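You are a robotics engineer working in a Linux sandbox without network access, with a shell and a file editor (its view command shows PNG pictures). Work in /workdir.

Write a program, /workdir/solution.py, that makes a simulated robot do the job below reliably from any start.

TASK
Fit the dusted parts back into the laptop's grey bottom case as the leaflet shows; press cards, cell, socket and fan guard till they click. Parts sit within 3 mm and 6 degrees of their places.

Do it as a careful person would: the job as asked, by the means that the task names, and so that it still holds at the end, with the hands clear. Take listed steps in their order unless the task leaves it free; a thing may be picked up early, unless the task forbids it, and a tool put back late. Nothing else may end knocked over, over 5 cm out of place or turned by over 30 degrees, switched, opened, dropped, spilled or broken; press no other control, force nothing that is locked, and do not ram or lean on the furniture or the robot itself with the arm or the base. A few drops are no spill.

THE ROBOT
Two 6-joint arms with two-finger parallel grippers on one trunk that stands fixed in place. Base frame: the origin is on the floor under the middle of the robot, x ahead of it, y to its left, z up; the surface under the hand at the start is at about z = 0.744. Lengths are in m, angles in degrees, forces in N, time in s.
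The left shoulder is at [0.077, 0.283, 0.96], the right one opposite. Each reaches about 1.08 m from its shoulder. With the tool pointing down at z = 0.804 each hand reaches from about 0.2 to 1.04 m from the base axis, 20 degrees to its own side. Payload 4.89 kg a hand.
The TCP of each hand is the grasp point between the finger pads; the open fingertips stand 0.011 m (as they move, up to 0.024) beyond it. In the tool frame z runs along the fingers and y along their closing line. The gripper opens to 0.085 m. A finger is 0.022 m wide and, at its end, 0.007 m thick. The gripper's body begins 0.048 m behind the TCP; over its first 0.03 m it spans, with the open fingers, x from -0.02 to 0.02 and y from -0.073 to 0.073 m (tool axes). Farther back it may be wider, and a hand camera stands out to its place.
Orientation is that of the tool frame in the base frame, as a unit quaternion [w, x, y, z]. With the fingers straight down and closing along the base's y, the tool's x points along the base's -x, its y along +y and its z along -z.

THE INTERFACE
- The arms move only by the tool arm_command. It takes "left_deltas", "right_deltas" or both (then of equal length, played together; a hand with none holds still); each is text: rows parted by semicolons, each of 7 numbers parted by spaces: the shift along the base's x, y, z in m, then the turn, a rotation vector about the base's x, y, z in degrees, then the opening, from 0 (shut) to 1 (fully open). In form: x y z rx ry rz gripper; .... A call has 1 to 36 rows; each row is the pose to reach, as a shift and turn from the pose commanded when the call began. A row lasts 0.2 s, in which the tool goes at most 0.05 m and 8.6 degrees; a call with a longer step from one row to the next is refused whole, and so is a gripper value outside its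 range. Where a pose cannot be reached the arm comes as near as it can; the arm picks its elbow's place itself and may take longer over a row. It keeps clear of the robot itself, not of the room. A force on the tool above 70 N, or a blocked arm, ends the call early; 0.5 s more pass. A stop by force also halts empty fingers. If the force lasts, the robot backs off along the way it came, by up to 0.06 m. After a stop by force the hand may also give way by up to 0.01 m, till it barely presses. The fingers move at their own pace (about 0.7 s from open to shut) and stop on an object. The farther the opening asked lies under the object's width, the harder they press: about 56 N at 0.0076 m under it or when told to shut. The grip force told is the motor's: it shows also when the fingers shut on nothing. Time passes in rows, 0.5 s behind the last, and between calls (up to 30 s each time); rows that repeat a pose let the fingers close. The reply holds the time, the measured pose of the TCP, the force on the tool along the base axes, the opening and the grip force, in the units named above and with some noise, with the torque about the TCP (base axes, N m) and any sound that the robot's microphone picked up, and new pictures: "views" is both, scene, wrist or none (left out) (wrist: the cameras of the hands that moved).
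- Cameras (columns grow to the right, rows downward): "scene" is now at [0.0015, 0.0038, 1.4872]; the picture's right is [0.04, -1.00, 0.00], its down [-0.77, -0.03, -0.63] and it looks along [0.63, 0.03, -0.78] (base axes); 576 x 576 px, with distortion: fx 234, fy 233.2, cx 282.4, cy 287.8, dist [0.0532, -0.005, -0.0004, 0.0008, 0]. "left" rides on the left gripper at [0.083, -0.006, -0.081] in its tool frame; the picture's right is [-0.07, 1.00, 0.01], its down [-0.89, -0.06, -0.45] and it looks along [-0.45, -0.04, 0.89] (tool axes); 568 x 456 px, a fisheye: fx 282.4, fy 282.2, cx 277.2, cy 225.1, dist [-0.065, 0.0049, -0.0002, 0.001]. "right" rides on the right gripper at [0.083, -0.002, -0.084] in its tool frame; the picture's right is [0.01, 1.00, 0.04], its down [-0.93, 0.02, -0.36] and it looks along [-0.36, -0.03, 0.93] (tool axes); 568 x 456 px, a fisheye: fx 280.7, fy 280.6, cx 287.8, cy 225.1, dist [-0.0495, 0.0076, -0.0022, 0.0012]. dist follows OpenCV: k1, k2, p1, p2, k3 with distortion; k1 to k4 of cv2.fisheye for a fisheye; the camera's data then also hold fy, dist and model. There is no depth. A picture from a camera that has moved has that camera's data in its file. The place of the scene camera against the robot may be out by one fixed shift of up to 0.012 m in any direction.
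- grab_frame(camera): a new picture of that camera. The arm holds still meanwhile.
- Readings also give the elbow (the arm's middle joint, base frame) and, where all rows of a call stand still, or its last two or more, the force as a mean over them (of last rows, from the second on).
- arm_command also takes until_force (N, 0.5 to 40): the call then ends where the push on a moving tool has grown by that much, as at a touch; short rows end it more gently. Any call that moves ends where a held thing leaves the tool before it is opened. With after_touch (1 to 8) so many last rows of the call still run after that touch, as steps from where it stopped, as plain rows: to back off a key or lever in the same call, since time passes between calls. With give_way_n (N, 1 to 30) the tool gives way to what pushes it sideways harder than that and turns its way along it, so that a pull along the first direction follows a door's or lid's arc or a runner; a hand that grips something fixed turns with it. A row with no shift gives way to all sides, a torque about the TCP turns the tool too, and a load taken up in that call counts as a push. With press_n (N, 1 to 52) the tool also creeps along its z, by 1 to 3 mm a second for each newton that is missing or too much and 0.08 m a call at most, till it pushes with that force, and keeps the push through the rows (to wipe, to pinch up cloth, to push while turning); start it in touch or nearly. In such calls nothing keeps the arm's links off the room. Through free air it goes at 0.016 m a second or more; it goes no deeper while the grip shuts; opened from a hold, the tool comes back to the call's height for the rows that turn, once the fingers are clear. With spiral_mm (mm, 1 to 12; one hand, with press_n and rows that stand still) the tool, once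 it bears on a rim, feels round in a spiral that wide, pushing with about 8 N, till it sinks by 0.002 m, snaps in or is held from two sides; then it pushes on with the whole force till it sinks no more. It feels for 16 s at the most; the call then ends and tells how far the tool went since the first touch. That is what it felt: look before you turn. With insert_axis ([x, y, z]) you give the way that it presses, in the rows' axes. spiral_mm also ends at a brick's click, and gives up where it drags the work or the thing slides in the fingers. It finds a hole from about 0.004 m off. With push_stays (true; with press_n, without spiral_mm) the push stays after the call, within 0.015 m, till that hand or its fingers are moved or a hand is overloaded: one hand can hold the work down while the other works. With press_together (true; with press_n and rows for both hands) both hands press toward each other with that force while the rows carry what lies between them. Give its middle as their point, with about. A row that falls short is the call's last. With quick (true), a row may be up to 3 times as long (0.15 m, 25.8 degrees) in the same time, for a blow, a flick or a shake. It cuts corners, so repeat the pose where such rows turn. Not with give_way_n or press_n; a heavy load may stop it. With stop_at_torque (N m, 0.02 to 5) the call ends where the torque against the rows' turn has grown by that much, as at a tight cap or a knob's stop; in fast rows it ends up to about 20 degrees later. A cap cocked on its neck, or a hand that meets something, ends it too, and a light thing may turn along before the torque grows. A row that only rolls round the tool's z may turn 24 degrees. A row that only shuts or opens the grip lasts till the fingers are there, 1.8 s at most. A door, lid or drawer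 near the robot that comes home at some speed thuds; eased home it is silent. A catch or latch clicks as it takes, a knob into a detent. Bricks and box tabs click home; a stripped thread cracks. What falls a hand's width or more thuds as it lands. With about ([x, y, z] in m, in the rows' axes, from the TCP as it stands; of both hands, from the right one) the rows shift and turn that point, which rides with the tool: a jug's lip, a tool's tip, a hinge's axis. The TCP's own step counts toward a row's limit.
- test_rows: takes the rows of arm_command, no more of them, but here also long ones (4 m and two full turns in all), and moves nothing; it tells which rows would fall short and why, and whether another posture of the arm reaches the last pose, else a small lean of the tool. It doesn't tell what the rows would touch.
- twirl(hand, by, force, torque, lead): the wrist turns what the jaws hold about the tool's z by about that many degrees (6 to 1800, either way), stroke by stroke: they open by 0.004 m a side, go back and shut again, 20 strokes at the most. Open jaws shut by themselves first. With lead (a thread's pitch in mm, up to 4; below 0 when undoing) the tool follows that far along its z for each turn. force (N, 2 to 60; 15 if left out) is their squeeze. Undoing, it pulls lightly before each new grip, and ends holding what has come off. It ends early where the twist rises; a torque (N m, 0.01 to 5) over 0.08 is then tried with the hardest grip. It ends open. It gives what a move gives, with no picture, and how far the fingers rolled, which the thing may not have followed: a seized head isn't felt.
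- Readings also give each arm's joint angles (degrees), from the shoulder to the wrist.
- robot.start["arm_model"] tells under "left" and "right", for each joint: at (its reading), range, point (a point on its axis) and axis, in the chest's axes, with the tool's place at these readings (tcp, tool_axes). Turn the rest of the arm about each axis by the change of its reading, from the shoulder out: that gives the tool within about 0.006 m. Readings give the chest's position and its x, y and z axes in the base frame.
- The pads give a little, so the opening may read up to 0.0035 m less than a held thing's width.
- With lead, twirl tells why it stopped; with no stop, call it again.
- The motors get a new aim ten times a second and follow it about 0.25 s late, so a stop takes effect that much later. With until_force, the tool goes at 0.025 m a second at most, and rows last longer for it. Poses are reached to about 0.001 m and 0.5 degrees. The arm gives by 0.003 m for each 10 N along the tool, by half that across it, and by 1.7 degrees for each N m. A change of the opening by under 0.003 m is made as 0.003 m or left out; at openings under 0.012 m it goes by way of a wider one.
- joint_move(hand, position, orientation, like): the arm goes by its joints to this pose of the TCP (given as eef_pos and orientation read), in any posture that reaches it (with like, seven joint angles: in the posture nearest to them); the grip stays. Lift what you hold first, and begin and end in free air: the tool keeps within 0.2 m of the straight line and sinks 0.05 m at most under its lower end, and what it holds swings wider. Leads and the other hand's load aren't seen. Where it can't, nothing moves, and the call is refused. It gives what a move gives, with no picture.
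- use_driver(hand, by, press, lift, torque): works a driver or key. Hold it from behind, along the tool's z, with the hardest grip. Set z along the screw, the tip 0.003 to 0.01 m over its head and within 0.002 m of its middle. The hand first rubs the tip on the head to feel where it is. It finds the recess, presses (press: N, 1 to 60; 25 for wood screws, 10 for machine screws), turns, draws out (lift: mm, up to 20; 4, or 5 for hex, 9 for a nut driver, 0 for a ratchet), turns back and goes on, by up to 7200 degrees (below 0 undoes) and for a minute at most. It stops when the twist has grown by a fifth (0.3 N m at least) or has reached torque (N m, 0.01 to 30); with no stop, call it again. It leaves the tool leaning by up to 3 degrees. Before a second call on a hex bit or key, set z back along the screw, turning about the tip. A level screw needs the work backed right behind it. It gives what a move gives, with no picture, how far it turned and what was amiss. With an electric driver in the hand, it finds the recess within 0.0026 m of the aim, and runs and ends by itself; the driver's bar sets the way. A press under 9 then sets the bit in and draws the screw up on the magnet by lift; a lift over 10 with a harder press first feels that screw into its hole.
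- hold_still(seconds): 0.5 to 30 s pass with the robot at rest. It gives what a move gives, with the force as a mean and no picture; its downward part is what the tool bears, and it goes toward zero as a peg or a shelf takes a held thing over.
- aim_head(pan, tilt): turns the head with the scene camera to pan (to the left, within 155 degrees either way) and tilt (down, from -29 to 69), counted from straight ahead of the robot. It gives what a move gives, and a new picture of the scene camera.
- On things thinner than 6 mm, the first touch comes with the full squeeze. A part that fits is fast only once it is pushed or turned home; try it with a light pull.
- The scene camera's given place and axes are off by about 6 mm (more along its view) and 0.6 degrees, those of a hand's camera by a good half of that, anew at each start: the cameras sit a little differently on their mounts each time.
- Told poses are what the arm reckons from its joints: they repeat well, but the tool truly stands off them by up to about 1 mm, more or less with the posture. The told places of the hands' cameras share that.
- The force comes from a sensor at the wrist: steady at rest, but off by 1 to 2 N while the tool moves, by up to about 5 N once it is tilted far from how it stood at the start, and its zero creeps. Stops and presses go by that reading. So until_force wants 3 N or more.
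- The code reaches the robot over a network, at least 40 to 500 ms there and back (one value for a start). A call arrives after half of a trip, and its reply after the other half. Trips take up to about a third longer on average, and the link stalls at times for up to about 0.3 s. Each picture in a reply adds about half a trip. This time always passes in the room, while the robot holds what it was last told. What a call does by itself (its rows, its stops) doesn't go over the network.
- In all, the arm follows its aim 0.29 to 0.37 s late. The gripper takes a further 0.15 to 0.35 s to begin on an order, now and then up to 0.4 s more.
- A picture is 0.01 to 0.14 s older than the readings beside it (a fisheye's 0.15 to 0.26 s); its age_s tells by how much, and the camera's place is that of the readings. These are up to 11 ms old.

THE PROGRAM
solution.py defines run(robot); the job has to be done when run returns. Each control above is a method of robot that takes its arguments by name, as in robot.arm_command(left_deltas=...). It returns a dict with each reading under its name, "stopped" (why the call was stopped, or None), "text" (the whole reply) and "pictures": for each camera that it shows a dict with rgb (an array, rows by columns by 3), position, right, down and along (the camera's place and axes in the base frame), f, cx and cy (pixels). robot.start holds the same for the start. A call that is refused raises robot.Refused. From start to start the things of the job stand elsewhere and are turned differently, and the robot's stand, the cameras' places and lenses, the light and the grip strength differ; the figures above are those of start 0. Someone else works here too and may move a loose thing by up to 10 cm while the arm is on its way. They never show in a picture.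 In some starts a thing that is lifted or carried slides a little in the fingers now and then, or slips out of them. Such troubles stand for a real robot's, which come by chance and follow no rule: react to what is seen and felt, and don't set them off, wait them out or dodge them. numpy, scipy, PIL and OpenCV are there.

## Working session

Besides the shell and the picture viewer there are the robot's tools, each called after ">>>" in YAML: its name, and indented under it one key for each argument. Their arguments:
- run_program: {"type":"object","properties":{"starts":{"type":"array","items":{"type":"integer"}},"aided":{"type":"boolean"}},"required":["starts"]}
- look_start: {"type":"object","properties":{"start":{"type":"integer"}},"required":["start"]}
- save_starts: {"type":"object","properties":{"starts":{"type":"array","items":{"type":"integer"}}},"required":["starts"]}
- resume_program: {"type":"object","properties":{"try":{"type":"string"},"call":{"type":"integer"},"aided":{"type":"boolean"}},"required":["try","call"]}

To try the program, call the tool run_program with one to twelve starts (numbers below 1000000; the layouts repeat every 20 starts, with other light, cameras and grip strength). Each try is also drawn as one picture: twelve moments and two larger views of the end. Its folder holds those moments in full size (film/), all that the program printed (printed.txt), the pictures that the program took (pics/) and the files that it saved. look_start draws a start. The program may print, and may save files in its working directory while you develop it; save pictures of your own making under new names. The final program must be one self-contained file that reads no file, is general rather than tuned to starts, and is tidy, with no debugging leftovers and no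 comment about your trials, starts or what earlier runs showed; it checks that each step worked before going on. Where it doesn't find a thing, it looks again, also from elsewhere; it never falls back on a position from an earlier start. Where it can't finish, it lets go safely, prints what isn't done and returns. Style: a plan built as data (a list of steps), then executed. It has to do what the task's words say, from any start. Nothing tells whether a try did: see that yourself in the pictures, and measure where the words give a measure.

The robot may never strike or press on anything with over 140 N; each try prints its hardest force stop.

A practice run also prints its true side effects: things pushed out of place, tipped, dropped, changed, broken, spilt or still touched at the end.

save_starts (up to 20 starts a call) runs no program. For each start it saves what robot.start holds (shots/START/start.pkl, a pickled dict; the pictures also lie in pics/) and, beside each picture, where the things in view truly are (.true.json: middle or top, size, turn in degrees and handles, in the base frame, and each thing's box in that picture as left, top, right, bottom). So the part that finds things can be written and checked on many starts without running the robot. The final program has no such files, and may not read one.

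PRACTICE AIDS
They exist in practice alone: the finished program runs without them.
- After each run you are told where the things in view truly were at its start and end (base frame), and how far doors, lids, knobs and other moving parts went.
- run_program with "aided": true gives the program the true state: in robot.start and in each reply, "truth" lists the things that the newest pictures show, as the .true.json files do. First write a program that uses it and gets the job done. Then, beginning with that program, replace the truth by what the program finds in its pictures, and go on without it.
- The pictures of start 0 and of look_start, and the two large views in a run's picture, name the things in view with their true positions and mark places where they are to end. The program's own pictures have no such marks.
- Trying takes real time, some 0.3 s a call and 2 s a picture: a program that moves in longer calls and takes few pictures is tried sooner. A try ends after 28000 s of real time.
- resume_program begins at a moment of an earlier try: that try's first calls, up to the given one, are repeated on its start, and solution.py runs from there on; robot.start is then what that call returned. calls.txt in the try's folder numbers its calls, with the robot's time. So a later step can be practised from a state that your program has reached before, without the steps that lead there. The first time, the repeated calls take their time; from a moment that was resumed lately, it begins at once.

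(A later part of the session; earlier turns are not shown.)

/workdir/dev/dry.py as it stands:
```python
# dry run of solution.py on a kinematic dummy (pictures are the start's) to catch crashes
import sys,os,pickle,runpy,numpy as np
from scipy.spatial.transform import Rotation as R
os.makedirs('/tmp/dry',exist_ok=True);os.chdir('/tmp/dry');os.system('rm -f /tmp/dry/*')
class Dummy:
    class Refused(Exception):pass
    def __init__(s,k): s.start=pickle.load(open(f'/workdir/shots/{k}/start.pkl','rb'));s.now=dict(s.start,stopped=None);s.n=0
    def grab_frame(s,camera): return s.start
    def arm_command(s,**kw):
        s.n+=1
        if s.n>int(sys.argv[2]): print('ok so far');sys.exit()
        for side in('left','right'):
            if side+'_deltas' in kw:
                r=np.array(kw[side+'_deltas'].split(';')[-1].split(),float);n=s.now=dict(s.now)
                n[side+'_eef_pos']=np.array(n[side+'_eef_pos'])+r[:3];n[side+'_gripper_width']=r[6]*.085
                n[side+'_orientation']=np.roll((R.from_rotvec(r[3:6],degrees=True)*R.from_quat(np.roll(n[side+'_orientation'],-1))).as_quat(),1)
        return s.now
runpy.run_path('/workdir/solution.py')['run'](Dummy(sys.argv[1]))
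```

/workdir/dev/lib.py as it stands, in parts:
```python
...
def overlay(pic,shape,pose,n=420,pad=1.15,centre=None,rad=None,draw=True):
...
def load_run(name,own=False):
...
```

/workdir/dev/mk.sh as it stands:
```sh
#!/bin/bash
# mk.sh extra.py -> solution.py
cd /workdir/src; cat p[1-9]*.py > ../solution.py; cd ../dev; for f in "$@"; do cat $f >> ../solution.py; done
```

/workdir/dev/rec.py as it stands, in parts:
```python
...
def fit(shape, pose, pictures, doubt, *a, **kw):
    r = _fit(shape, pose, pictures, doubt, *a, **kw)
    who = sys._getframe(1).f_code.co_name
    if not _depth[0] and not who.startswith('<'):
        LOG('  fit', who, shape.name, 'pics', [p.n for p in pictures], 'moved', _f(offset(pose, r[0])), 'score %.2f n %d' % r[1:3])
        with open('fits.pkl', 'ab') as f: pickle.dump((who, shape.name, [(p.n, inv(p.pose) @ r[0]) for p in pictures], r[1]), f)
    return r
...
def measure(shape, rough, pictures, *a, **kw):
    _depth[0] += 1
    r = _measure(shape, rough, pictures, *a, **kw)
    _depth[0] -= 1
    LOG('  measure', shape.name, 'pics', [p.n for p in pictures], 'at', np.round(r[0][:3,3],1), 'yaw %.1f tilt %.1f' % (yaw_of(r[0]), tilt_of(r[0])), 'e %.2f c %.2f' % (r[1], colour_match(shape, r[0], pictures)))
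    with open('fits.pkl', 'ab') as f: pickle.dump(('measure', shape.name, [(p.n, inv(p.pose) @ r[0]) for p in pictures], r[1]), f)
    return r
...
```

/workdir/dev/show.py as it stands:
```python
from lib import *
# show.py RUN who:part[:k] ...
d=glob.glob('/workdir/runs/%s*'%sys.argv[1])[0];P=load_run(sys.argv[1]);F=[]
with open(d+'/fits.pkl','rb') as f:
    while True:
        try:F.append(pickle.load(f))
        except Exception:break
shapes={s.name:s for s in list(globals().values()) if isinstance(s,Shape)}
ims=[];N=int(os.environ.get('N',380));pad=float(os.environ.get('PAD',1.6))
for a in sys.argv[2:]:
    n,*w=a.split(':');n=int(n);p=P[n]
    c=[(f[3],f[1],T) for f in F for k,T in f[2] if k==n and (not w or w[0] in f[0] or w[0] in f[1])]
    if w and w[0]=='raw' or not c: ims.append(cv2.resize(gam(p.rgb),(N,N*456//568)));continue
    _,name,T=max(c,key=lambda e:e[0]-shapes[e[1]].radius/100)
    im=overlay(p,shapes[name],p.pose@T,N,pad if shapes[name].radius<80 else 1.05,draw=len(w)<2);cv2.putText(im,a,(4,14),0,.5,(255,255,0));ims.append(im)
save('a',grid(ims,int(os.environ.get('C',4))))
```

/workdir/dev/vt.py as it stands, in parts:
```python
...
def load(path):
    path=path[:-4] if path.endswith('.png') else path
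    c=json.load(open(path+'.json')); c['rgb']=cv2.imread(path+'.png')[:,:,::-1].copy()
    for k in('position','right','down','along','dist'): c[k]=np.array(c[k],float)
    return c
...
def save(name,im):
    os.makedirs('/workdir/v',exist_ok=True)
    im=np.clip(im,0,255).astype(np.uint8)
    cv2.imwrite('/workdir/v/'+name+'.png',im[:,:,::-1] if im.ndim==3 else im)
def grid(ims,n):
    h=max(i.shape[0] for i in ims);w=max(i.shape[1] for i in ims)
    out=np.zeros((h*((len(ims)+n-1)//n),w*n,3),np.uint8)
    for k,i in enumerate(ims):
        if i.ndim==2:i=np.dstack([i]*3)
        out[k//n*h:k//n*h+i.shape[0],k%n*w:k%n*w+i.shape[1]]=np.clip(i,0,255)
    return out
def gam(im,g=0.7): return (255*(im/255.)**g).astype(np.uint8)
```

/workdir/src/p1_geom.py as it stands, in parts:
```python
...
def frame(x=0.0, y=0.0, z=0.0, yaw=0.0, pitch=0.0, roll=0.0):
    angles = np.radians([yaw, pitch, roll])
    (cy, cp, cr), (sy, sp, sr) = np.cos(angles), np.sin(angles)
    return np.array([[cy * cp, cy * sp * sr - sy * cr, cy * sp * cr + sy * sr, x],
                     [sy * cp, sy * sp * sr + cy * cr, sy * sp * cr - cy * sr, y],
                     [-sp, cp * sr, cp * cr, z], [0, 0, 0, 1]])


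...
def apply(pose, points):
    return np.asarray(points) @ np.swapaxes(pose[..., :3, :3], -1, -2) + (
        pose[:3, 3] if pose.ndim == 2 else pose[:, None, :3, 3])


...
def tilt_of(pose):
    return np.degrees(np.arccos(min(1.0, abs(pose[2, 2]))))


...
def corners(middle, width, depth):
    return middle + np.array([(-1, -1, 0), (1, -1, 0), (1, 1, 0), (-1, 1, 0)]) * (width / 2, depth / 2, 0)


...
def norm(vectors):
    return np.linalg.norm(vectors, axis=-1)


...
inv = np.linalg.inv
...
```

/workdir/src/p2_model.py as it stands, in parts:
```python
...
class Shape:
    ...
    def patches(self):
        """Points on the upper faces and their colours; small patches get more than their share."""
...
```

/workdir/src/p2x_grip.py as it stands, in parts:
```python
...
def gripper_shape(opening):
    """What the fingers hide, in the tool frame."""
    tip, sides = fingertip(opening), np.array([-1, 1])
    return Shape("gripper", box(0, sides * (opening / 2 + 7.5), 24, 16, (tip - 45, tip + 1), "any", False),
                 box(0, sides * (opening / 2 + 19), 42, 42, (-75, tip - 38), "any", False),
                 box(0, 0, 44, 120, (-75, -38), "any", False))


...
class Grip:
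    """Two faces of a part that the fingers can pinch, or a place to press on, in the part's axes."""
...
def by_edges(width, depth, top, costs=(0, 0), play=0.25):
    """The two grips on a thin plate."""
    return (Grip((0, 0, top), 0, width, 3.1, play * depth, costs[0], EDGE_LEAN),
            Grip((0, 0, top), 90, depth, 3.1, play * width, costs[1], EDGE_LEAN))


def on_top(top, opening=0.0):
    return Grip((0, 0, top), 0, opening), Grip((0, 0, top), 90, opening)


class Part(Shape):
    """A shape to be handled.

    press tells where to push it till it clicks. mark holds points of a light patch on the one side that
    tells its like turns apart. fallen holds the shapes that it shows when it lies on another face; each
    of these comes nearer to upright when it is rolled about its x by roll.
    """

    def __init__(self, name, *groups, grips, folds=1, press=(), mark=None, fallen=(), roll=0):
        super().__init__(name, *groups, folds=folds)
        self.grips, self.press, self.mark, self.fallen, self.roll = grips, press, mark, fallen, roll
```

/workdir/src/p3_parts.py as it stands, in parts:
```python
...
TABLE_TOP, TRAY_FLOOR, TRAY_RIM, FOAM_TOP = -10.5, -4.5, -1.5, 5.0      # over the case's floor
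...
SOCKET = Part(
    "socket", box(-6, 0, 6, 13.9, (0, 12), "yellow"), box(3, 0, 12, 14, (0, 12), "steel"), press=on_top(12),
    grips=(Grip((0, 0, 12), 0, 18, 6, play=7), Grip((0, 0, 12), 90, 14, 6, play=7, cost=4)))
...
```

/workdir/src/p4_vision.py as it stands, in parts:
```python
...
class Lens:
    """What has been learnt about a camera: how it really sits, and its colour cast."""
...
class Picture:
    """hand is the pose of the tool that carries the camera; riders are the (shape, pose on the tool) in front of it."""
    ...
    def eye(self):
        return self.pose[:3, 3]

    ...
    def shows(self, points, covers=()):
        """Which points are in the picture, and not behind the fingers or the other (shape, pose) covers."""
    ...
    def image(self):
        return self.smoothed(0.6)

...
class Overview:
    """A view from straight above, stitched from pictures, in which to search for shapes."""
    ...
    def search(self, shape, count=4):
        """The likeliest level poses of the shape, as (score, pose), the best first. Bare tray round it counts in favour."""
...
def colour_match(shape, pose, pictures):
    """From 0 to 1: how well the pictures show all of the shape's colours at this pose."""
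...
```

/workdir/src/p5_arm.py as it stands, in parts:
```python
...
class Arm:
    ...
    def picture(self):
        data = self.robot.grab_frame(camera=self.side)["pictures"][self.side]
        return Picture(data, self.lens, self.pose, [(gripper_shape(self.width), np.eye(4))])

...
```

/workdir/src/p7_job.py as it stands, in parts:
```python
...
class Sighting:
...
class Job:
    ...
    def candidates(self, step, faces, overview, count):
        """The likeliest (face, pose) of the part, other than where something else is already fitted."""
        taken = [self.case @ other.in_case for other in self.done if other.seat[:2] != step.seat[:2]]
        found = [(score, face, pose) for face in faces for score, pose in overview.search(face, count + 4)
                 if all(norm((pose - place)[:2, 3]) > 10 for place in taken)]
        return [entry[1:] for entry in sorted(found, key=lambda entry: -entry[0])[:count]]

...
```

View /workdir/v/a.png

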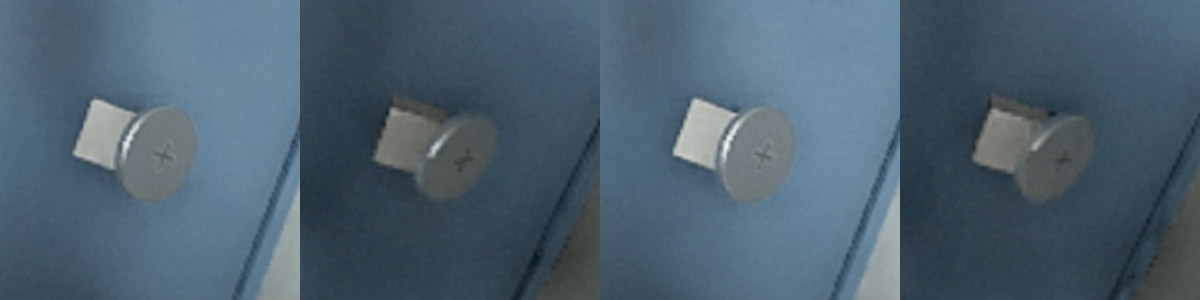

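```bash
cd /workdir/src; cat > ../dev/ed.py <<'E'
def sub(f,a,b,n=1):
    import glob
    f=glob.glob('/workdir/src/%s_*.py'%f)[0] if '.' not in f else f
    s=open(f).read(); assert s.count(a)==n or (n==0 and a in s),(f,a,s.count(a)); open(f,'w').write(s.replace(a,b))
E
cd ../dev; python - <<'E'
from ed import sub
sub('p4','''def measure(shape, rough, pictures):
    """The pose of a part that the first picture shows about here, however high and aslant it lies."""
    ray = rough[:3, 3] - pictures[0].eye
    slants = [(0, 0)] + [(8, 0), (-8, 0), (0, 8), (0, -8)] * int(shape.radius > 33)
''','''def measure(shape, rough, pictures, steep=False):
    """The pose of a part that the first picture shows about here, however high and aslant it lies."""
    ray = rough[:3, 3] - pictures[0].eye
    slants = ring(17, 6) + ring(34, 8) if steep else [(0, 0)] + ring(8, 4) * int(shape.radius > 33)
''')
sub('p1','''def wrap(''','''def ring(radius, count):
    return [(radius * np.cos(angle), radius * np.sin(angle)) for angle in np.arange(count) * 2 * np.pi / count]


def wrap(''')
sub('p2','''    angles = np.arange(count) * 2 * np.pi / count
    rim = np.c_[np.cos(angles), np.sin(angles)] * diameter / 2 / np.cos(np.pi / count)
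''','''    rim = np.array(ring(diameter / 2 / np.cos(np.pi / count), count))
''')
sub('p2','''        ring = corners((*(self.low + self.high) / 2, 0), *self.high - self.low + 9)
        return np.linspace(ring, np.roll(ring, 1, 0)''','''        rim = corners((*(self.low + self.high) / 2, 0), *self.high - self.low + 9)
        return np.linspace(rim, np.roll(rim, 1, 0)''')
sub('p7','FEELERS = [(0, 0)] + [(1.3 * np.cos(angle), 1.3 * np.sin(angle)) for angle in np.radians([0, 120, 240, 60, 180, 300])]','FEELERS = [(0, 0)] + ring(1.3, 6)[::2] + ring(1.3, 6)[1::2]')
sub('p7','''        best, sighting = np.interp(size, (10, 12, 45, 65), (0.68, 0.54, 0.5, 0.42)), None
        for face, rough in (entry for face in faces for entry in self.candidates(step, [face], overview, 3)):
            pose, edges, _ = measure(face, rough, pictures)
            score = edges * np.sqrt(colour_match(face, pose, pictures))
            if score > best and pose[2, 3] > self.case[2, 3] + TABLE_TOP - 3.5:
                best, sighting = score, Sighting(face, pose, pictures[0])
''','''        found = [entry for face in faces for entry in self.candidates(step, [face], overview, 3)]
        least = np.interp(size, (12, 45, 65), (0.53, 0.5, 0.42))
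        best, sighting = least, None
        for steep, (face, rough) in itertools.product((False, True), found):
            if steep and best > least + 0.08:
                break
            pose, edges, _ = measure(face, rough, pictures, steep)
            score = edges * np.sqrt(colour_match(face, pose, pictures))
            if score > best and pose[2, 3] > self.case[2, 3] + TABLE_TOP - 3.5:
                best, sighting = score, Sighting(face, pose, pictures[0])
''')
sub('p2x','''    lean: float = 0.0       # the lean that suits it best
''','''    lean: float = 0.0       # the lean that suits it best
    inset: float = 0.4      # where the middle lies under leaning fingers: 0 at their lowest corner, 1 where they leave it
''')
sub('p2x','along - 0.4 * depth','along - self.inset * depth')
sub('p3','by_edges(20, 20, 3, play=0)','[Grip((0, 0, 3), across, 20, 4.3, inset=0.12) for across in (0, 90)]')
sub('p2x','def by_edges(width, depth, top, costs=(0, 0), play=0.25):','def by_edges(width, depth, top, costs=(0, 0)):')
sub('p2x','play * depth','depth / 4');sub('p2x','play * width','width / 4')
E
cat > t16.py <<'E'
from lib import *
# t16.py RUN PART n x y z : search+measure offline in pictures n, n+1
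P=load_run(sys.argv[1]);sh=globals()[sys.argv[2]];n=int(sys.argv[3]);spot=np.array(sys.argv[4:7],float);pics=P[n:n+2]
ov=Overview(pics,frame(*spot),2*sh.radius+130,np.clip(sh.radius/35,.8,2))
for s,r in ov.search(sh,3):
    for steep in (0,1):
        t=time.time();p,e,_=measure(sh,r,pics,steep);print('%.2f'%s,steep,p[:3,3],'tilt %.0f e %.2f c %.2f  %.1fs'%(tilt_of(p),e,colour_match(sh,p,pics),time.time()-t))
E
python t16.py 022_start1 CELL 110 578 152 758
```

```text
0.47 0 [572.33 150.07 750.92] tilt 0 e 0.19 c 0.90  0.1s
0.47 1 [571.86 150.18 753.68] tilt 40 e 0.53 c 0.94  0.3s
0.47 0 [580.14  91.65 752.4 ] tilt 0 e 0.24 c 0.92  0.0s
0.47 1 [581.54  89.69 770.28] tilt 0 e 0.39 c 0.92  0.2s
0.42 0 [577.3   91.72 752.32] tilt 0 e 0.27 c 0.92  0.0s
0.42 1 [581.53  89.7  770.13] tilt 0 e 0.39 c 0.93  0.2s
```

```bash
cd /workdir/dev; cat >> t16.py <<'E'
ims=[]
for s,r in ov.search(sh,int(os.environ.get('K',1))):
    p,e,_=max((measure(sh,r,pics,k) for k in (0,1)),key=lambda r:r[1]);ims+=[overlay(q,sh,p,300,1.6) for q in pics]
    for k in range(3):
        p,e,_=fit(sh,p,pics,(5,5,5,10,10,8),4);print(p[:3,3],tilt_of(p),e)
    ims+=[overlay(q,sh,p,300,1.6) for q in pics]
save('a',grid(ims,4))
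E
python t16.py 022_start1 CELL 110 578 152 758 | tail -3
```

```text
[571.86 150.17 753.66] 39.845386756076174 0.5299715183499789
[571.85 150.18 753.6 ] 39.81254431861694 0.5303743994362229
[571.85 150.17 753.66] 39.83890786892333 0.5291617659684608
```

View /workdir/v/a.png

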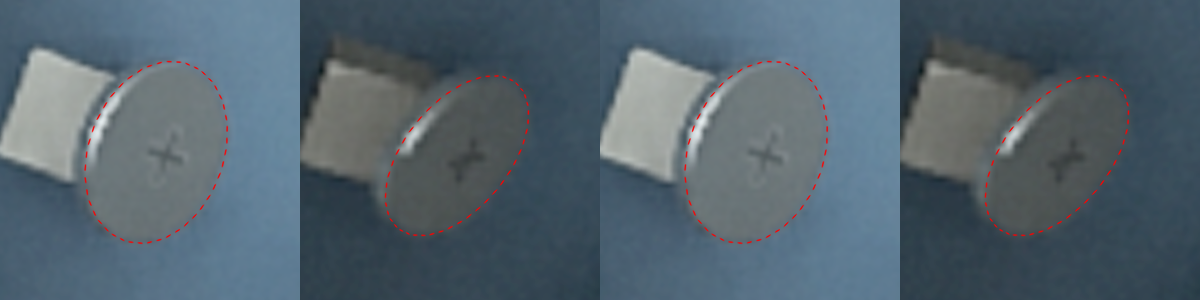

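```bash
cd /workdir/dev; cat > sc.py <<'E'
import glob,re,collections,sys,numpy as np
# sc.py FROMRUN : per part, lowest accepted scores and highest others (elsewhere than the accepted one)
T=collections.defaultdict(list);F=collections.defaultdict(list)
for f in sorted(glob.glob('/workdir/runs/*/log.txt')):
    run=f.split('/')[-2]
    if int(run[:3])<int(sys.argv[1]): continue
    G=collections.defaultdict(list);last=None;ok=set()
    for l in open(f):
        m=re.match(r'  measure (.*) pics \[(\d+),.* at \[(.*?)\].* e (\S+) c (\S+)',l)
        if m: last=m.group(2);G[last].append((round(float(m.group(4))*float(m.group(5))**.5,2),m.group(1),np.array(m.group(3).split(),float)))
        if 'CHOOSE' in l or l.startswith(' FIND '): ok.add(last)
    for n,g in G.items():
        g.sort(key=lambda a:-a[0]);tag=run[1:3]+'_'+run[9:]+'#'+n
        if n in ok: T[g[0][1]].append((g[0][0],tag))
        for a in g:
            if n not in ok or np.linalg.norm(a[2]-g[0][2])>25: F[a[1]].append((a[0],tag))
for k in T:
    print(k,'| true',' '.join('%d:%s'%(100*a,b) for a,b in sorted(T[k])[:3]),'| other',' '.join('%d:%s'%(100*a,b) for a,b in sorted(F[k])[::-1][:4]))
E
python sc.py 16
```

```text
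mainboard | true 61:22_5#34 62:17_5#36 63:16_4#0 | other 15:17_5#36 15:17_5#36 15:16_4#0 14:17_5#30
processor | true 62:17_5#44 63:17_1#38 63:22_1#38 | other 
fan | true 52:16_4#16 69:22_1#58 72:17_1#58 | other 30:22_1#46 28:17_1#48 28:17_1#46 24:22_1#48
fan guard | true 71:22_5#60 73:17_5#62 76:16_4#26 | other 33:17_5#78 27:22_1#68 26:17_1#68 21:16_4#26
heat pipe | true 54:22_1#84 55:16_4#42 56:16_4#36 | other 50:17_1#82 49:22_1#76 49:17_1#78 48:17_5#94
memory card | true 60:16_4#56 63:16_4#46 63:17_5#134 | other 76:21_4#69 76:21_4#66 76:21_4#63 75:21_4#57
cell | true 70:22_5#111 72:17_1#114 73:22_1#102 | other 92:20_4#64 91:20_4#61 84:20_4#74 83:20_4#78
flash card | true 68:17_5#172 68:22_5#119 69:16_4#88 | other 82:21_4#33 82:21_4#30 77:21_4#36 66:21_4#42
wireless card | true 61:17_5#182 69:22_5#127 73:16_4#98 | other 81:21_4#15 80:21_4#9 80:21_4#12 78:21_4#6
socket | true 51:16_4#114 60:22_5#135 62:17_5#192 | other 59:17_5#356 59:17_5#280 59:17_5#242 57:17_5#318
port board | true 62:22_5#147 63:17_5#394 70:17_1#168 | other 
disk | true 69:17_5#408 70:22_5#155 75:17_1#176 | other 28:17_5#414 28:17_5#408 26:16_4#126 21:22_5#155
battery | true 57:17_5#469 59:17_5#450 59:17_5#464 | other 56:17_5#448 35:17_5#422 28:16_4#134 27:16_4#134
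speaker | true 56:17_5#525 61:17_5#513 61:17_5#517 | other 68:17_5#487 67:17_1#192 65:17_5#541 38:17_5#521
```

```bash
cd /workdir/dev; PAD=2.5 N=240 C=6 python show.py 017_start5 356 357 280 281 318 319 192 193 226 227 242 243; cp ../v/a.png ../v/b.png;  PAD=2.5 N=240 C=6 python show.py 022_start5 135 136 137 138 139 140; python -c "
import cv2,numpy as np
cv2.imwrite('/workdir/v/a.png',np.vstack([cv2.imread('/workdir/v/b.png'),cv2.imread('/workdir/v/a.png')]))"; grep -h 'measure socket' ../runs/022_start5/log.txt
```

```text
  measure socket pics [135, 136] at [ 706.  -345.5  748.5] yaw 167.7 tilt 0.0 e 0.63 c 0.91
  measure socket pics [135, 136] at [ 699.1 -344.1  749.2] yaw -12.5 tilt 4.9 e 0.38 c 0.17
  measure socket pics [135, 136] at [ 703.4 -346.7  748.2] yaw 77.6 tilt 0.0 e 0.25 c 0.23
  measure socket pics [139, 140] at [ 787.7 -313.4  749.7] yaw -162.5 tilt 0.0 e 0.81 c 0.97
  measure socket pics [139, 140] at [ 782.1 -315.2  749.8] yaw 17.4 tilt 0.0 e 0.41 c 0.17
  measure socket pics [139, 140] at [ 788.5 -315.6  750.1] yaw 109.3 tilt 15.7 e 0.36 c 0.17
```

View /workdir/v/a.png

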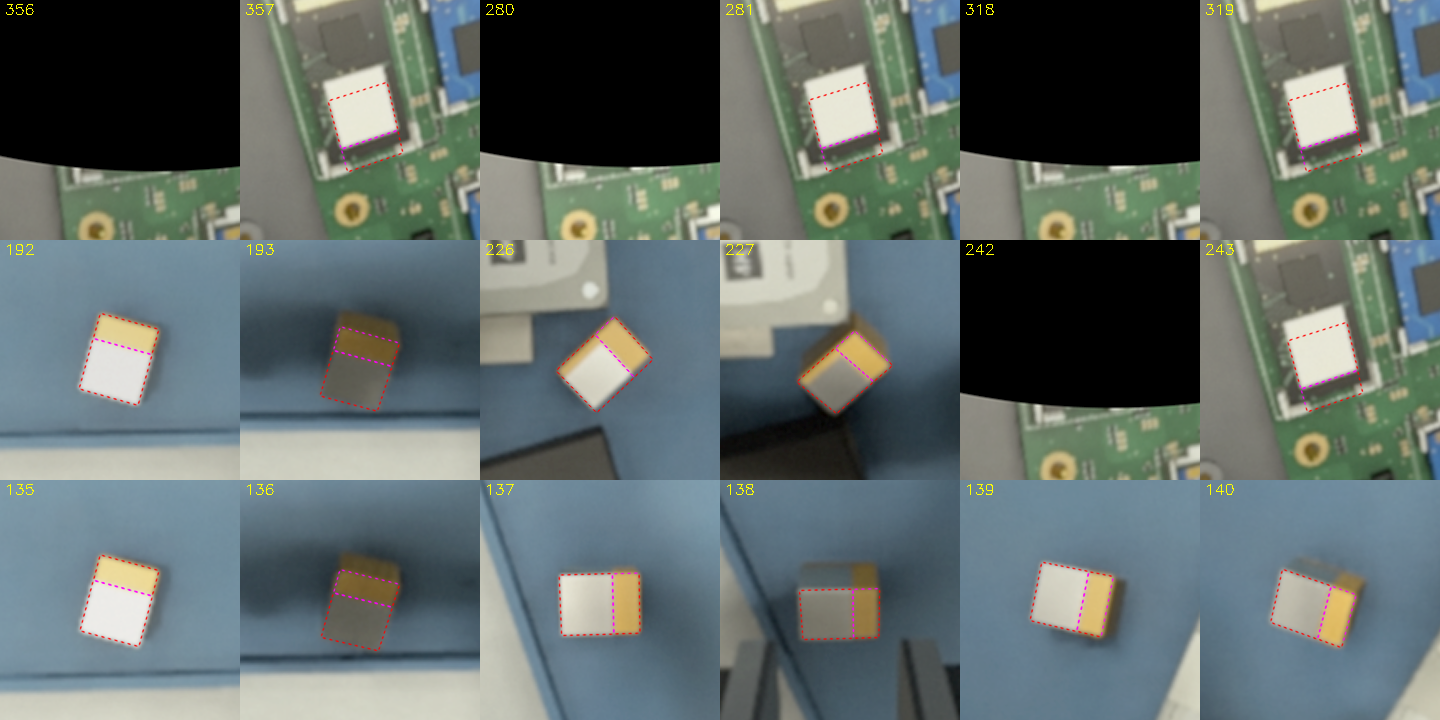

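```bash
cd /workdir/dev; python - <<'E'
from ed import sub
sub('p7','''        least = np.interp(size, (12, 45, 65), (0.53, 0.5, 0.42))
        best, sighting = least, None
''','''        best, sighting = step.part.least, None
''')
sub('p7','if steep and best > least + 0.08:','if steep and best > step.part.least + 0.1:')
sub('p7','''            if score > best and pose[2, 3] > self.case[2, 3] + TABLE_TOP - 3.5:
''','''            in_view = all(picture.shows(apply(pose, face.patches[0])).mean() > 0.5 for picture in pictures)
            if score > best and in_view and pose[2, 3] > self.case[2, 3] + TABLE_TOP - 3.5:
''')
sub('p2x','''    of these comes nearer to upright when it is rolled about its x by roll.
''','''    of these comes nearer to upright when it is rolled about its x by roll. least is the score from which
    it counts as seen.
''')
sub('p2x','fallen=(), roll=0):','fallen=(), roll=0, least=0.44):')
sub('p2x','self.grips, self.press, self.mark, self.fallen, self.roll = grips, press, mark, fallen, roll','self.grips, self.press, self.mark, self.fallen, self.roll, self.least = grips, press, mark, fallen, roll, least')
sub('p3','press=on_top(12),','press=on_top(12), least=0.54,')
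sub('p3','for across in (0, 90)], press=on_top(3))','for across in (0, 90)], press=on_top(3), least=0.47)')
E
./mk.sh rec.py; python dry.py 1 30
```

```text
ok so far
```

>>> run_program:
  starts: [1,2,3,6,8,9]
  aided: true

```text
start 1: the program ran to its end; ended at 859 s after 504 calls; force stops 0; side effects: none; picture: runs/023_start1/film.png
truly, at the start (base frame, m): dusted mainboard middle [0.663, 0.25, 0.768], turned 126.0 degrees; laptop processor middle [0.582, 0.085, 0.757], turned -75.0 degrees; copper heat pipe middle [0.674, 0.262, 0.753], turned 90.0 degrees; laptop fan middle [0.602, 0.322, 0.752], turned -91.0 degrees; laptop battery middle [0.815, -0.349, 0.753], turned 85.0 degrees; laptop disk middle [0.731, -0.282, 0.761], turned -88.0 degrees; laptop speaker middle [0.596, -0.326, 0.753], turned -5.0 degrees; laptop speaker middle [0.57, -0.371, 0.753], turned -3.0 degrees; port board middle [0.717, -0.411, 0.76], turned -86.0 degrees; steel fan guard middle [0.598, 0.223, 0.757], turned -85.0 degrees; laptop memory card middle [0.583, 0.011, 0.757], turned 90.0 degrees; laptop memory card middle [0.574, -0.084, 0.757], turned 86.0 degrees; wireless card middle [0.576, -0.172, 0.757], turned -71.0 degrees; flash card middle [0.569, -0.231, 0.757], turned -88.0 degrees; clock cell middle [0.581, 0.152, 0.757], turned 90.0 degrees; charging socket middle [0.753, -0.489, 0.747], turned -2.0 degrees
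truly, at the end (base frame, m): dusted mainboard middle [0.799, -0.067, 0.762], turned -91.0 degrees; laptop processor middle [0.822, -0.012, 0.76], turned -92.0 degrees; copper heat pipe middle [0.823, 0.035, 0.76], turned -91.0 degrees; laptop fan middle [0.803, 0.069, 0.757], turned -91.0 degrees; laptop battery middle [0.701, 0.001, 0.758], turned -91.0 degrees; laptop disk middle [0.697, -0.158, 0.762], turned -91.0 degrees; laptop speaker middle [0.647, -0.163, 0.758], turned -92.0 degrees; laptop speaker middle [0.654, 0.061, 0.758], turned 89.0 degrees; port board middle [0.782, -0.192, 0.759], turned -91.0 degrees; steel fan guard middle [0.803, 0.069, 0.761], turned -91.0 degrees; laptop memory card middle [0.83, -0.09, 0.759], turned -92.0 degrees; laptop memory card middle [0.774, -0.088, 0.759], turned -91.0 degrees; wireless card middle [0.768, 0.006, 0.759], turned -92.0 degrees; flash card middle [0.773, -0.145, 0.759], turned -91.0 degrees; clock cell middle [0.834, -0.147, 0.759], turned -155.0 degrees; charging socket middle [0.839, -0.196, 0.758], turned -92.0 degrees

start 2: the program ran to its end; ended at 645 s after 290 calls; force stops 0; side effects: none; picture: runs/023_start2/film.png
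truly, at the start (base frame, m): dusted mainboard middle [0.777, 0.366, 0.76], turned -152.0 degrees; laptop processor middle [0.674, 0.169, 0.749], turned 109.0 degrees; copper heat pipe middle [0.77, 0.346, 0.746], turned -80.0 degrees; laptop fan middle [0.688, 0.41, 0.744], turned -140.0 degrees; laptop battery middle [0.935, -0.288, 0.745], turned 93.0 degrees; laptop disk middle [0.777, -0.211, 0.751], turned 112.0 degrees; laptop speaker middle [0.754, -0.354, 0.745], turned 126.0 degrees; laptop speaker middle [0.67, -0.26, 0.745], turned -35.0 degrees; port board middle [0.828, -0.349, 0.752], turned -8.0 degrees; steel fan guard middle [0.694, 0.308, 0.749], turned 82.0 degrees; laptop memory card middle [0.674, 0.096, 0.749], turned -75.0 degrees; laptop memory card middle [0.67, -0.007, 0.749], turned -125.0 degrees; wireless card middle [0.679, -0.088, 0.749], turned 78.0 degrees; flash card middle [0.674, -0.155, 0.749], turned -79.0 degrees; clock cell middle [0.673, 0.231, 0.749], turned 79.0 degrees; charging socket middle [0.701, -0.355, 0.745], turned -154.0 degrees
truly, at the end (base frame, m): dusted mainboard middle [0.897, 0.019, 0.754], turned -90.0 degrees; laptop processor middle [0.92, 0.074, 0.752], turned -90.0 degrees; copper heat pipe middle [0.77, 0.345, 0.746], turned -80.0 degrees; laptop fan middle [0.9, 0.155, 0.749], turned -90.0 degrees; laptop battery middle [0.935, -0.288, 0.745], turned 93.0 degrees; laptop disk middle [0.723, -0.226, 0.749], turned 121.0 degrees; laptop speaker middle [0.754, -0.354, 0.745], turned 126.0 degrees; laptop speaker middle [0.67, -0.26, 0.745], turned -35.0 degrees; port board middle [0.828, -0.349, 0.752], turned -8.0 degrees; steel fan guard middle [0.694, 0.308, 0.749], turned 82.0 degrees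; laptop memory card middle [0.674, 0.096, 0.749], turned -75.0 degrees; laptop memory card middle [0.67, -0.007, 0.749], turned -125.0 degrees; wireless card middle [0.679, -0.088, 0.749], turned 78.0 degrees; flash card middle [0.674, -0.155, 0.749], turned -79.0 degrees; charging socket middle [0.701, -0.355, 0.745], turned -154.0 degrees; blue plug middle [0.652, -0.567, 0.738], turned 35.0 degrees
The fan guard: the fingers missed it.
The fan guard: it has been moved.
The fan guard: something is in the fingers' way.
The fan guard: something is in the fingers' way.
The fan guard: the fingers missed it.
The fan guard: something is in the fingers' way.
The fan guard: the fingers missed it.
The fan guard: something is in the fingers' way.
The fan guard: something is in the fingers' way.
The fan guard: it has been moved.
Stopped: failed. Not fitted: fan guard, heat pipe, memory card, memory card, cell, flash card, wireless card, socket, port board, disk, battery, speaker, speaker

start 3: the program ran to its end; ended at 811 s after 443 calls; force stops 0; side effects: none; picture: runs/023_start3/film.png
truly, at the start (base frame, m): dusted mainboard middle [0.764, 0.004, 0.767], turned 84.0 degrees; laptop processor middle [0.655, -0.051, 0.756], turned -105.0 degrees; copper heat pipe middle [0.773, 0.12, 0.753], turned -90.0 degrees; laptop fan middle [0.701, 0.191, 0.751], turned -85.0 degrees; laptop battery middle [0.875, -0.516, 0.752], turned 85.0 degrees; laptop disk middle [0.793, -0.472, 0.76], turned 89.0 degrees; laptop speaker middle [0.709, -0.419, 0.752], turned 127.0 degrees; laptop speaker middle [0.677, -0.563, 0.752], turned 3.0 degrees; port board middle [0.766, -0.592, 0.758], turned 25.0 degrees; steel fan guard middle [0.687, 0.078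, 0.756], turned 79.0 degrees; laptop memory card middle [0.658, -0.137, 0.756], turned 119.0 degrees; laptop memory card middle [0.654, -0.235, 0.756], turned 78.0 degrees; wireless card middle [0.642, -0.311, 0.756], turned -85.0 degrees; flash card middle [0.639, -0.377, 0.756], turned -75.0 degrees; clock cell middle [0.664, 0.008, 0.756], turned 82.0 degrees; charging socket middle [0.648, -0.531, 0.752], turned 94.0 degrees
truly, at the end (base frame, m): dusted mainboard middle [0.873, -0.219, 0.761], turned -94.0 degrees; laptop processor middle [0.898, -0.165, 0.759], turned -93.0 degrees; copper heat pipe middle [0.901, -0.118, 0.759], turned -93.0 degrees; laptop fan middle [0.883, -0.085, 0.756], turned -94.0 degrees; laptop battery middle [0.875, -0.516, 0.752], turned 85.0 degrees; laptop disk middle [0.793, -0.472, 0.76], turned 89.0 degrees; laptop speaker middle [0.709, -0.419, 0.752], turned 127.0 degrees; laptop speaker middle [0.677, -0.563, 0.752], turned 3.0 degrees; port board middle [0.766, -0.592, 0.758], turned 25.0 degrees; steel fan guard middle [0.883, -0.085, 0.76], turned 86.0 degrees; laptop memory card middle [0.903, -0.243, 0.759], turned -93.0 degrees; laptop memory card middle [0.847, -0.239, 0.758], turned -93.0 degrees; wireless card middle [0.642, -0.311, 0.756], turned -85.0 degrees; flash card middle [0.639, -0.377, 0.756], turned -75.0 degrees; charging socket middle [0.649, -0.531, 0.752], turned 94.0 degrees; blue plug middle [0.582, -0.69, 0.745], turned -38.0 degrees
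The fan: it has been moved.
The cell: stopped in row 7 (right hand): the held thing left the tool; the commanded pose is now the measured one.
The cell: something is in the fingers' way.
The cell: something is in the fingers' way.
The cell: something is in the fingers' way.
The cell: it has been moved.
The cell: the fingers missed it.
The cell: something is in the fingers' way.
The cell: it has been moved.
The cell: it has been moved.
The cell: it has been moved.
Stopped: failed. Not fitted: cell, flash card, wireless card, socket, port board, disk, battery, speaker, speaker

start 6: the program ran to its end; ended at 552 s after 303 calls; force stops 0; side effects: none; picture: runs/023_start6/film.png
truly, at the start (base frame, m): dusted mainboard middle [0.689, 0.214, 0.761], turned -83.0 degrees; laptop processor middle [0.671, 0.092, 0.751], turned 90.0 degrees; copper heat pipe middle [0.772, 0.216, 0.745], turned -85.0 degrees; laptop fan middle [0.771, 0.355, 0.746], turned -15.0 degrees; laptop battery middle [0.978, -0.301, 0.748], turned 92.0 degrees; laptop disk middle [0.872, -0.288, 0.755], turned -35.0 degrees; laptop speaker middle [0.764, -0.324, 0.747], turned -22.0 degrees; laptop speaker middle [0.795, -0.392, 0.747], turned -97.0 degrees; port board middle [0.868, -0.387, 0.754], turned 39.0 degrees; laptop memory card middle [0.684, 0.019, 0.751], turned 109.0 degrees; laptop memory card middle [0.689, -0.083, 0.751], turned -77.0 degrees; wireless card middle [0.705, -0.164, 0.751], turned -86.0 degrees; flash card middle [0.708, -0.219, 0.751], turned -86.0 degrees; charging socket middle [0.743, -0.358, 0.747], turned -97.0 degrees; blue plug middle [0.724, -0.566, 0.74], turned 22.0 degrees; yellow plug middle [0.805, -0.531, 0.742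], turned 63.0 degrees
truly, at the end (base frame, m): dusted mainboard middle [0.91, -0.027, 0.756], turned -83.0 degrees; laptop processor middle [0.925, 0.03, 0.754], turned -83.0 degrees; copper heat pipe middle [0.772, 0.216, 0.745], turned -85.0 degrees; laptop fan middle [0.895, 0.109, 0.751], turned -83.0 degrees; laptop battery middle [0.978, -0.301, 0.748], turned 92.0 degrees; laptop disk middle [0.87, -0.296, 0.755], turned -38.0 degrees; laptop speaker middle [0.764, -0.324, 0.747], turned -22.0 degrees; laptop speaker middle [0.795, -0.392, 0.747], turned -97.0 degrees; port board middle [0.868, -0.387, 0.754], turned 39.0 degrees; steel fan guard middle [0.671, 0.231, 0.751], turned 99.0 degrees; laptop memory card middle [0.684, 0.019, 0.751], turned 109.0 degrees; laptop memory card middle [0.689, -0.083, 0.751], turned -77.0 degrees; wireless card middle [0.705, -0.164, 0.751], turned -86.0 degrees; flash card middle [0.708, -0.219, 0.751], turned -86.0 degrees; clock cell middle [0.663, 0.154, 0.751], turned 108.0 degrees; charging socket middle [0.743, -0.358, 0.747], turned -97.0 degrees
The fan: stopped in row 7 (left hand): the held thing left the tool; the commanded pose is now the measured one.
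The fan guard: it didn't come up.
The fan guard: the fingers missed it.
The fan guard: something is in the fingers' way.
The fan guard: the fingers missed it.
The fan guard: the fingers missed it.
The fan guard: the fingers missed it.
The fan guard: the fingers missed it.
The fan guard: something is in the fingers' way.
The fan guard: the fingers missed it.
The fan guard: it has been moved.
Stopped: failed. Not fitted: fan guard, heat pipe, memory card, memory card, cell, flash card, wireless card, socket, port board, disk, battery, speaker, speaker

start 8: the program ran to its end; ended at 1085 s after 603 calls; force stops 0; side effects: none; picture: runs/023_start8/film.png
truly, at the start (base frame, m): dusted mainboard middle [0.793, 0.16, 0.758], turned -14.0 degrees; laptop processor middle [0.627, 0.051, 0.748], turned 70.0 degrees; copper heat pipe middle [0.751, 0.215, 0.744], turned 85.0 degrees; laptop fan middle [0.68, 0.268, 0.743], turned -111.0 degrees; laptop battery middle [0.841, -0.391, 0.744], turned 84.0 degrees; laptop disk middle [0.73, -0.336, 0.751], turned -48.0 degrees; laptop speaker middle [0.627, -0.404, 0.743], turned 164.0 degrees; laptop speaker middle [0.594, -0.452, 0.743], turned 12.0 degrees; port board middle [0.722, -0.462, 0.75], turned 115.0 degrees; steel fan guard middle [0.66, 0.182, 0.747], turned 82.0 degrees; laptop memory card middle [0.622, -0.023, 0.747], turned -109.0 degrees; laptop memory card middle [0.611, -0.124, 0.747], turned 87.0 degrees; wireless card middle [0.607, -0.21, 0.747], turned -87.0 degrees; flash card middle [0.605, -0.271, 0.747], turned -84.0 degrees; clock cell middle [0.635, 0.111, 0.747], turned 79.0 degrees; charging socket middle [0.559, -0.144, 0.738], turned 90.0 degrees
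truly, at the end (base frame, m): dusted mainboard middle [0.837, -0.119, 0.752], turned -96.0 degrees; laptop processor middle [0.865, -0.066, 0.75], turned -95.0 degrees; copper heat pipe middle [0.87, -0.02, 0.75], turned -95.0 degrees; laptop fan middle [0.851, 0.016, 0.748], turned -95.0 degrees; laptop battery middle [0.745, -0.045, 0.749], turned -95.0 degrees; laptop disk middle [0.729, -0.203, 0.752], turned -95.0 degrees; laptop speaker middle [0.679, -0.205, 0.748], turned 85.0 degrees; laptop speaker middle [0.702, 0.018, 0.748], turned 85.0 degrees; port board middle [0.812, -0.243, 0.749], turned -95.0 degrees; steel fan guard middle [0.851, 0.016, 0.751], turned 85.0 degrees; laptop memory card middle [0.867, -0.144, 0.75], turned -95.0 degrees; laptop memory card middle [0.811, -0.139, 0.75], turned -96.0 degrees; wireless card middle [0.813, -0.045, 0.75], turned -96.0 degrees; flash card middle [0.806, -0.196, 0.75], turned -96.0 degrees; clock cell middle [0.866, -0.202, 0.749], turned 82.0 degrees; blue plug middle [0.532, -0.674, 0.736], turned 22.0 degrees

start 9: the program ran to its end; ended at 982 s after 547 calls; force stops 0; side effects: none; picture: runs/023_start9/film.png
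truly, at the start (base frame, m): dusted mainboard middle [0.868, 0.349, 0.765], turned -76.0 degrees; laptop processor middle [0.598, 0.178, 0.758], turned -112.0 degrees; copper heat pipe middle [0.698, 0.348, 0.754], turned -89.0 degrees; laptop fan middle [0.615, 0.418, 0.753], turned 120.0 degrees; laptop battery middle [0.856, -0.28, 0.754], turned 89.0 degrees; laptop disk middle [0.757, -0.204, 0.761], turned -179.0 degrees; laptop speaker middle [0.607, -0.258, 0.753], turned 106.0 degrees; laptop speaker middle [0.681, -0.334, 0.753], turned 119.0 degrees; port board middle [0.753, -0.333, 0.76], turned -89.0 degrees; steel fan guard middle [0.612, 0.308, 0.757], turned -97.0 degrees; laptop memory card middle [0.599, 0.091, 0.757], turned -95.0 degrees; laptop memory card middle [0.597, -0.002, 0.757], turned 74.0 degrees; wireless card middle [0.601, -0.083, 0.757], turned 65.0 degrees; flash card middle [0.606, -0.148, 0.757], turned -112.0 degrees; clock cell middle [0.594, 0.232, 0.757], turned -69.0 degrees; charging socket middle [0.638, -0.32, 0.754], turned 99.0 degrees
truly, at the end (base frame, m): dusted mainboard middle [0.819, 0.026, 0.762], turned -89.0 degrees; laptop processor middle [0.84, 0.081, 0.76], turned -89.0 degrees; copper heat pipe middle [0.841, 0.129, 0.76], turned -90.0 degrees; laptop fan middle [0.82, 0.161, 0.758], turned -89.0 degrees; laptop battery middle [0.719, 0.09, 0.759], turned -89.0 degrees; laptop disk middle [0.72, -0.069, 0.762], turned -89.0 degrees; laptop speaker middle [0.67, 0.148, 0.758], turned 91.0 degrees; laptop speaker middle [0.671, -0.077, 0.758], turned 91.0 degrees; port board middle [0.807, -0.1, 0.759], turned -89.0 degrees; steel fan guard middle [0.82, 0.161, 0.761], turned -89.0 degrees;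 laptop memory card middle [0.852, 0.004, 0.76], turned -89.0 degrees; laptop memory card middle [0.796, 0.004, 0.76], turned -89.0 degrees; wireless card middle [0.786, 0.098, 0.76], turned -89.0 degrees; flash card middle [0.796, -0.053, 0.76], turned -90.0 degrees; clock cell middle [0.857, -0.053, 0.759], turned 7.0 degrees; charging socket middle [0.864, -0.103, 0.759], turned -89.0 degrees
The heat pipe: it doesn't sit right.
```

```bash
cd /workdir/dev; python lg.py 023 bad | cut -c1-1100
```

```text
== 023_start1 16 fitted 851 s
== 023_start2 3 fitted 639 s
fan gua : see#58 50/50 @[ 235 -124 -3] l w58 lean 20 slide -5 pick#60(0.1 -0.1 0.4)s53 **the fingers missed it** b33.1 see#62 51/51 @[ 244 -137 -1] tilt 2 r w58 lean -36 slide 5 pick#64(-0.1 -0.2 -0.8)s44 **it has been moved** see#66 52/52 @[ 276 -118 -3] tilt 2 l w58 lean 12 pick#68(-0.1 0.7 -0.4)s48 b6.4 **something is in the fingers' way** see#70 49/49 @[ 270 -108 -3] tilt 2 r w58 lean -36 pick#72(0.1 -0.3 -1.0)s51 b4.8 **something is in the fingers' way** see#74 50/50 @[ 243 -137 -2] tilt 2 l w58 lean -16 slide 5 pick#76(-0.1 -0.9 -1.2)s47 b1.8 **the fingers missed it** b31.9 see#78 51/51 @[ 272 -106 -3] tilt 2 l w58 lean 8 pick#80(0.9 0.2 -0.7)s50 b5.9 **something is in the fingers' way** see#82 49/49 @[ 272 -106 -4] tilt 3 r w58 lean -32 slide 10 pick#84(0.2 0.1 -0.7)s53 b4.6 ! the held thing left the too **the fingers missed it** see#86 53/53 @[ 243 -139 -3] l w58 slide -10 pick#88(-0.2 0.1 0.5)s54 b3.1 **something is in the fingers' way** see#90 47/46 @[ 269 -109 -4] r w58 lean -32 slide 5 pick#92(0.3 0.3 0.2)s51 b5.2 **something is in the fingers' way** see#94 50/50 @[ 243 -
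== 023_start3 7 fitted 802 s
fan : see#46 68/11 @[-387 -148 -4] r w54 pick#50(-0.5 0.1 0.1)s5 **it has been moved** see#52 71/14 @[-362 -131 -4] r w54 v1.0 chec#60(0.3 0.3 0.4) t=339
cell : see#106 89/40 @[-201 -174 4] tilt 4 r w20 stand4.1 ! the held thing left the too **stopped in row 7 (right hand): the held t** see#110 59/24 @[-123 -151 -6] r w20 stand4.1 pick#112(-0.4 0.8 0.8)s54 b1.5 **something is in the fingers' way** see#114 56/53 @[-122 -150 -8] tilt 24 r w20 lean 16 stand2.5 pick#116(1.2 0.5 -0.0)s55 b13.2 **something is in the fingers' way** see#118 57/36 @[-124 -151 -6] r w20 stand4.1 pick#120(-1.0 0.4 -0.1)s52 b2.5 **something is in the fingers' way** see#122 53/53 @[-124 -152 -6] r w20 lean 8 stand3.5 pick#124(-0.6 -0.2 -0.5)s45 **it has been moved** see#126 46/43 see#129 44/44 see#131 26/26 see#133 60/54 @[-124 -150 -4] tilt 27 r w20 lean 28 stand2.4 pick#135(-1.2 0.1 2.0)s55 **the fingers missed it** see#137 61/23 @[-124 -153 -6] r w20 lean 24 stand2.4 pick#139(0.4 0.4 -1.2)s48 b4.6 **something is in the fingers' way** see#141 52/52 @[-124 -153 -7] r w20 lean 24 stand2.4 pick#143(-0.5 -0.4 1.5)s41 **it has been moved** see#145 52/51 @[-124 -154 -7] r w20 lean 24 stand2.4 pick#147(0.7 1.2 1.4)s43 **it has been moved** see#149 55/51 @[-124 -154 -7]
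== 023_start6 3 fitted 548 s
fan : see#46 67/11 @[-384 -41 -4] l w54 ! the held thing left the too **stopped in row 7 (left hand): the held th** see#53 74/20 @[-125 35 4] tilt 7 l w54 v0.3 chec#61(-0.3 0.2 0.5) t=311
fan gua : see#63 51/51 @[277 -0 3] tilt 2 r w58 lean -20 pick#65(0.1 0.1 0.5)s46 ! the held thing left the too **it didn't come up** see#67 53/53 @[258 -37 1] tilt 2 r w58 lean -20 pick#69(0.6 -0.1 -0.1)s47 b4.4 **the fingers missed it** see#71 49/49 @[260 -37 1] r w58 lean -20 pick#73(-0.3 -0.6 -0.6)s52 b5.1 **something is in the fingers' way** see#75 51/51 @[285 -10 1] r w58 lean -20 slide 5 b2.1 **the fingers missed it** see#79 48/48 @[274 1 2] r w58 lean -20 pick#81(0.0 0.2 0.1)s45 b3.3 ! the held thing left the too **the fingers missed it** see#83 48/48 @[277 4 2] r w58 lean -24 slide -5 pick#85(0.0 -0.1 0.5)s51 b2.0 **the fingers missed it** see#87 50/50 @[281 1 2] r w58 lean -20 pick#89(0.2 -0.0 -0.3)s53 b1.6 **the fingers missed it** see#91 48/48 @[268 -37 1] r w58 lean -20 pick#93(-0.3 0.2 -0.2)s50 b4.9 **something is in the fingers' way** see#95 50/50 @[285 -3 2] r w58 lean -20 pick#97(0.2 -0.1 -0.1)s46 b3.0 ! the held thing left the too **the fingers missed it** see#99 51/50 @[265 -42 -6] tilt 6 r w58 lean -20 slide 5 pick#101(1.2 -1.2 -1.8)s42 **it has been moved** t=548 
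== 023_start8 16 fitted 1076 s
== 023_start9 16 fitted 973 s
heat pi : see#66 58/37 @[-312 -67 -5] l w14 stand0.7 in_h#70(-0.1 -0.4 0.8)s50 v1.6 chec#72(0.5 0.4 -0.9 r-1,-2,-0)s48 see#72 41 **it doesn't sit right** see#74 57/46 @[-89 73 2] t=405
```

```bash
cd /workdir/dev; cat > cat.sh <<'E'
#!/bin/bash
# cat.sh "cmd1" "cmd2" ... : stacks the pictures that the commands make
i=0; for c in "$@"; do eval "$c"; cp /workdir/v/a.png /tmp/part$i.png; i=$((i+1)); done
python -c "
import cv2,numpy as np
I=[cv2.imread('/tmp/part%d.png'%k) for k in range($i)];w=max(a.shape[1] for a in I)
cv2.imwrite('/workdir/v/a.png',np.vstack([np.pad(a,((0,0),(0,w-a.shape[1]),(0,0))) for a in I]))"
E
chmod +x cat.sh; cat > ov.py <<'E'
from lib import *
# ov.py RUN [PART...] : bench overview from the prepare state, with search results
def bench(run,state='p'):
    d=pickle.load(open(glob.glob('/workdir/runs/%s*'%run)[0]+'/state_%s.pkl'%state,'rb'));V=[]
    for k,v in d['views'].items():
        L=Lens();L.__dict__.update(d['lens'][k])
        for r in v:
            p=Picture.__new__(Picture);p.__dict__.update(r);p.lens=L;p.riders=[(gripper_shape(85),np.eye(4))];V.append(p)
    return d['case'],Overview(V,d['case']@frame(0,-40,6),(1140,570),1.5)
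if __name__=='__main__':
    case,o=bench(sys.argv[1]);im=cv2.resize(gam(np.uint8(o.image.clip(0,255)))[::-1],None,fx=1.6,fy=1.6)
    for n in sys.argv[2:]: print(n,[(round(s,2),np.round((inv(case)@p)[:2,3])) for s,p in o.search(globals()[n],5)])
    save('a',im[60:-60])
E
./cat.sh "python ov.py 023_start2 GUARD" "PAD=3 N=200 C=6 python show.py 023_start3 110 111 112 113 133 134" "PAD=1.2 N=200 C=6 python show.py 023_start9 58 59 60 61 62 63"
```

```text
GUARD [(0.59, array([225., -82.])), (0.58, array([261., -67.])), (0.54, array([-276., -154.])), (0.54, array([264., -25.])), (0.49, array([ 84., -52.]))]
```

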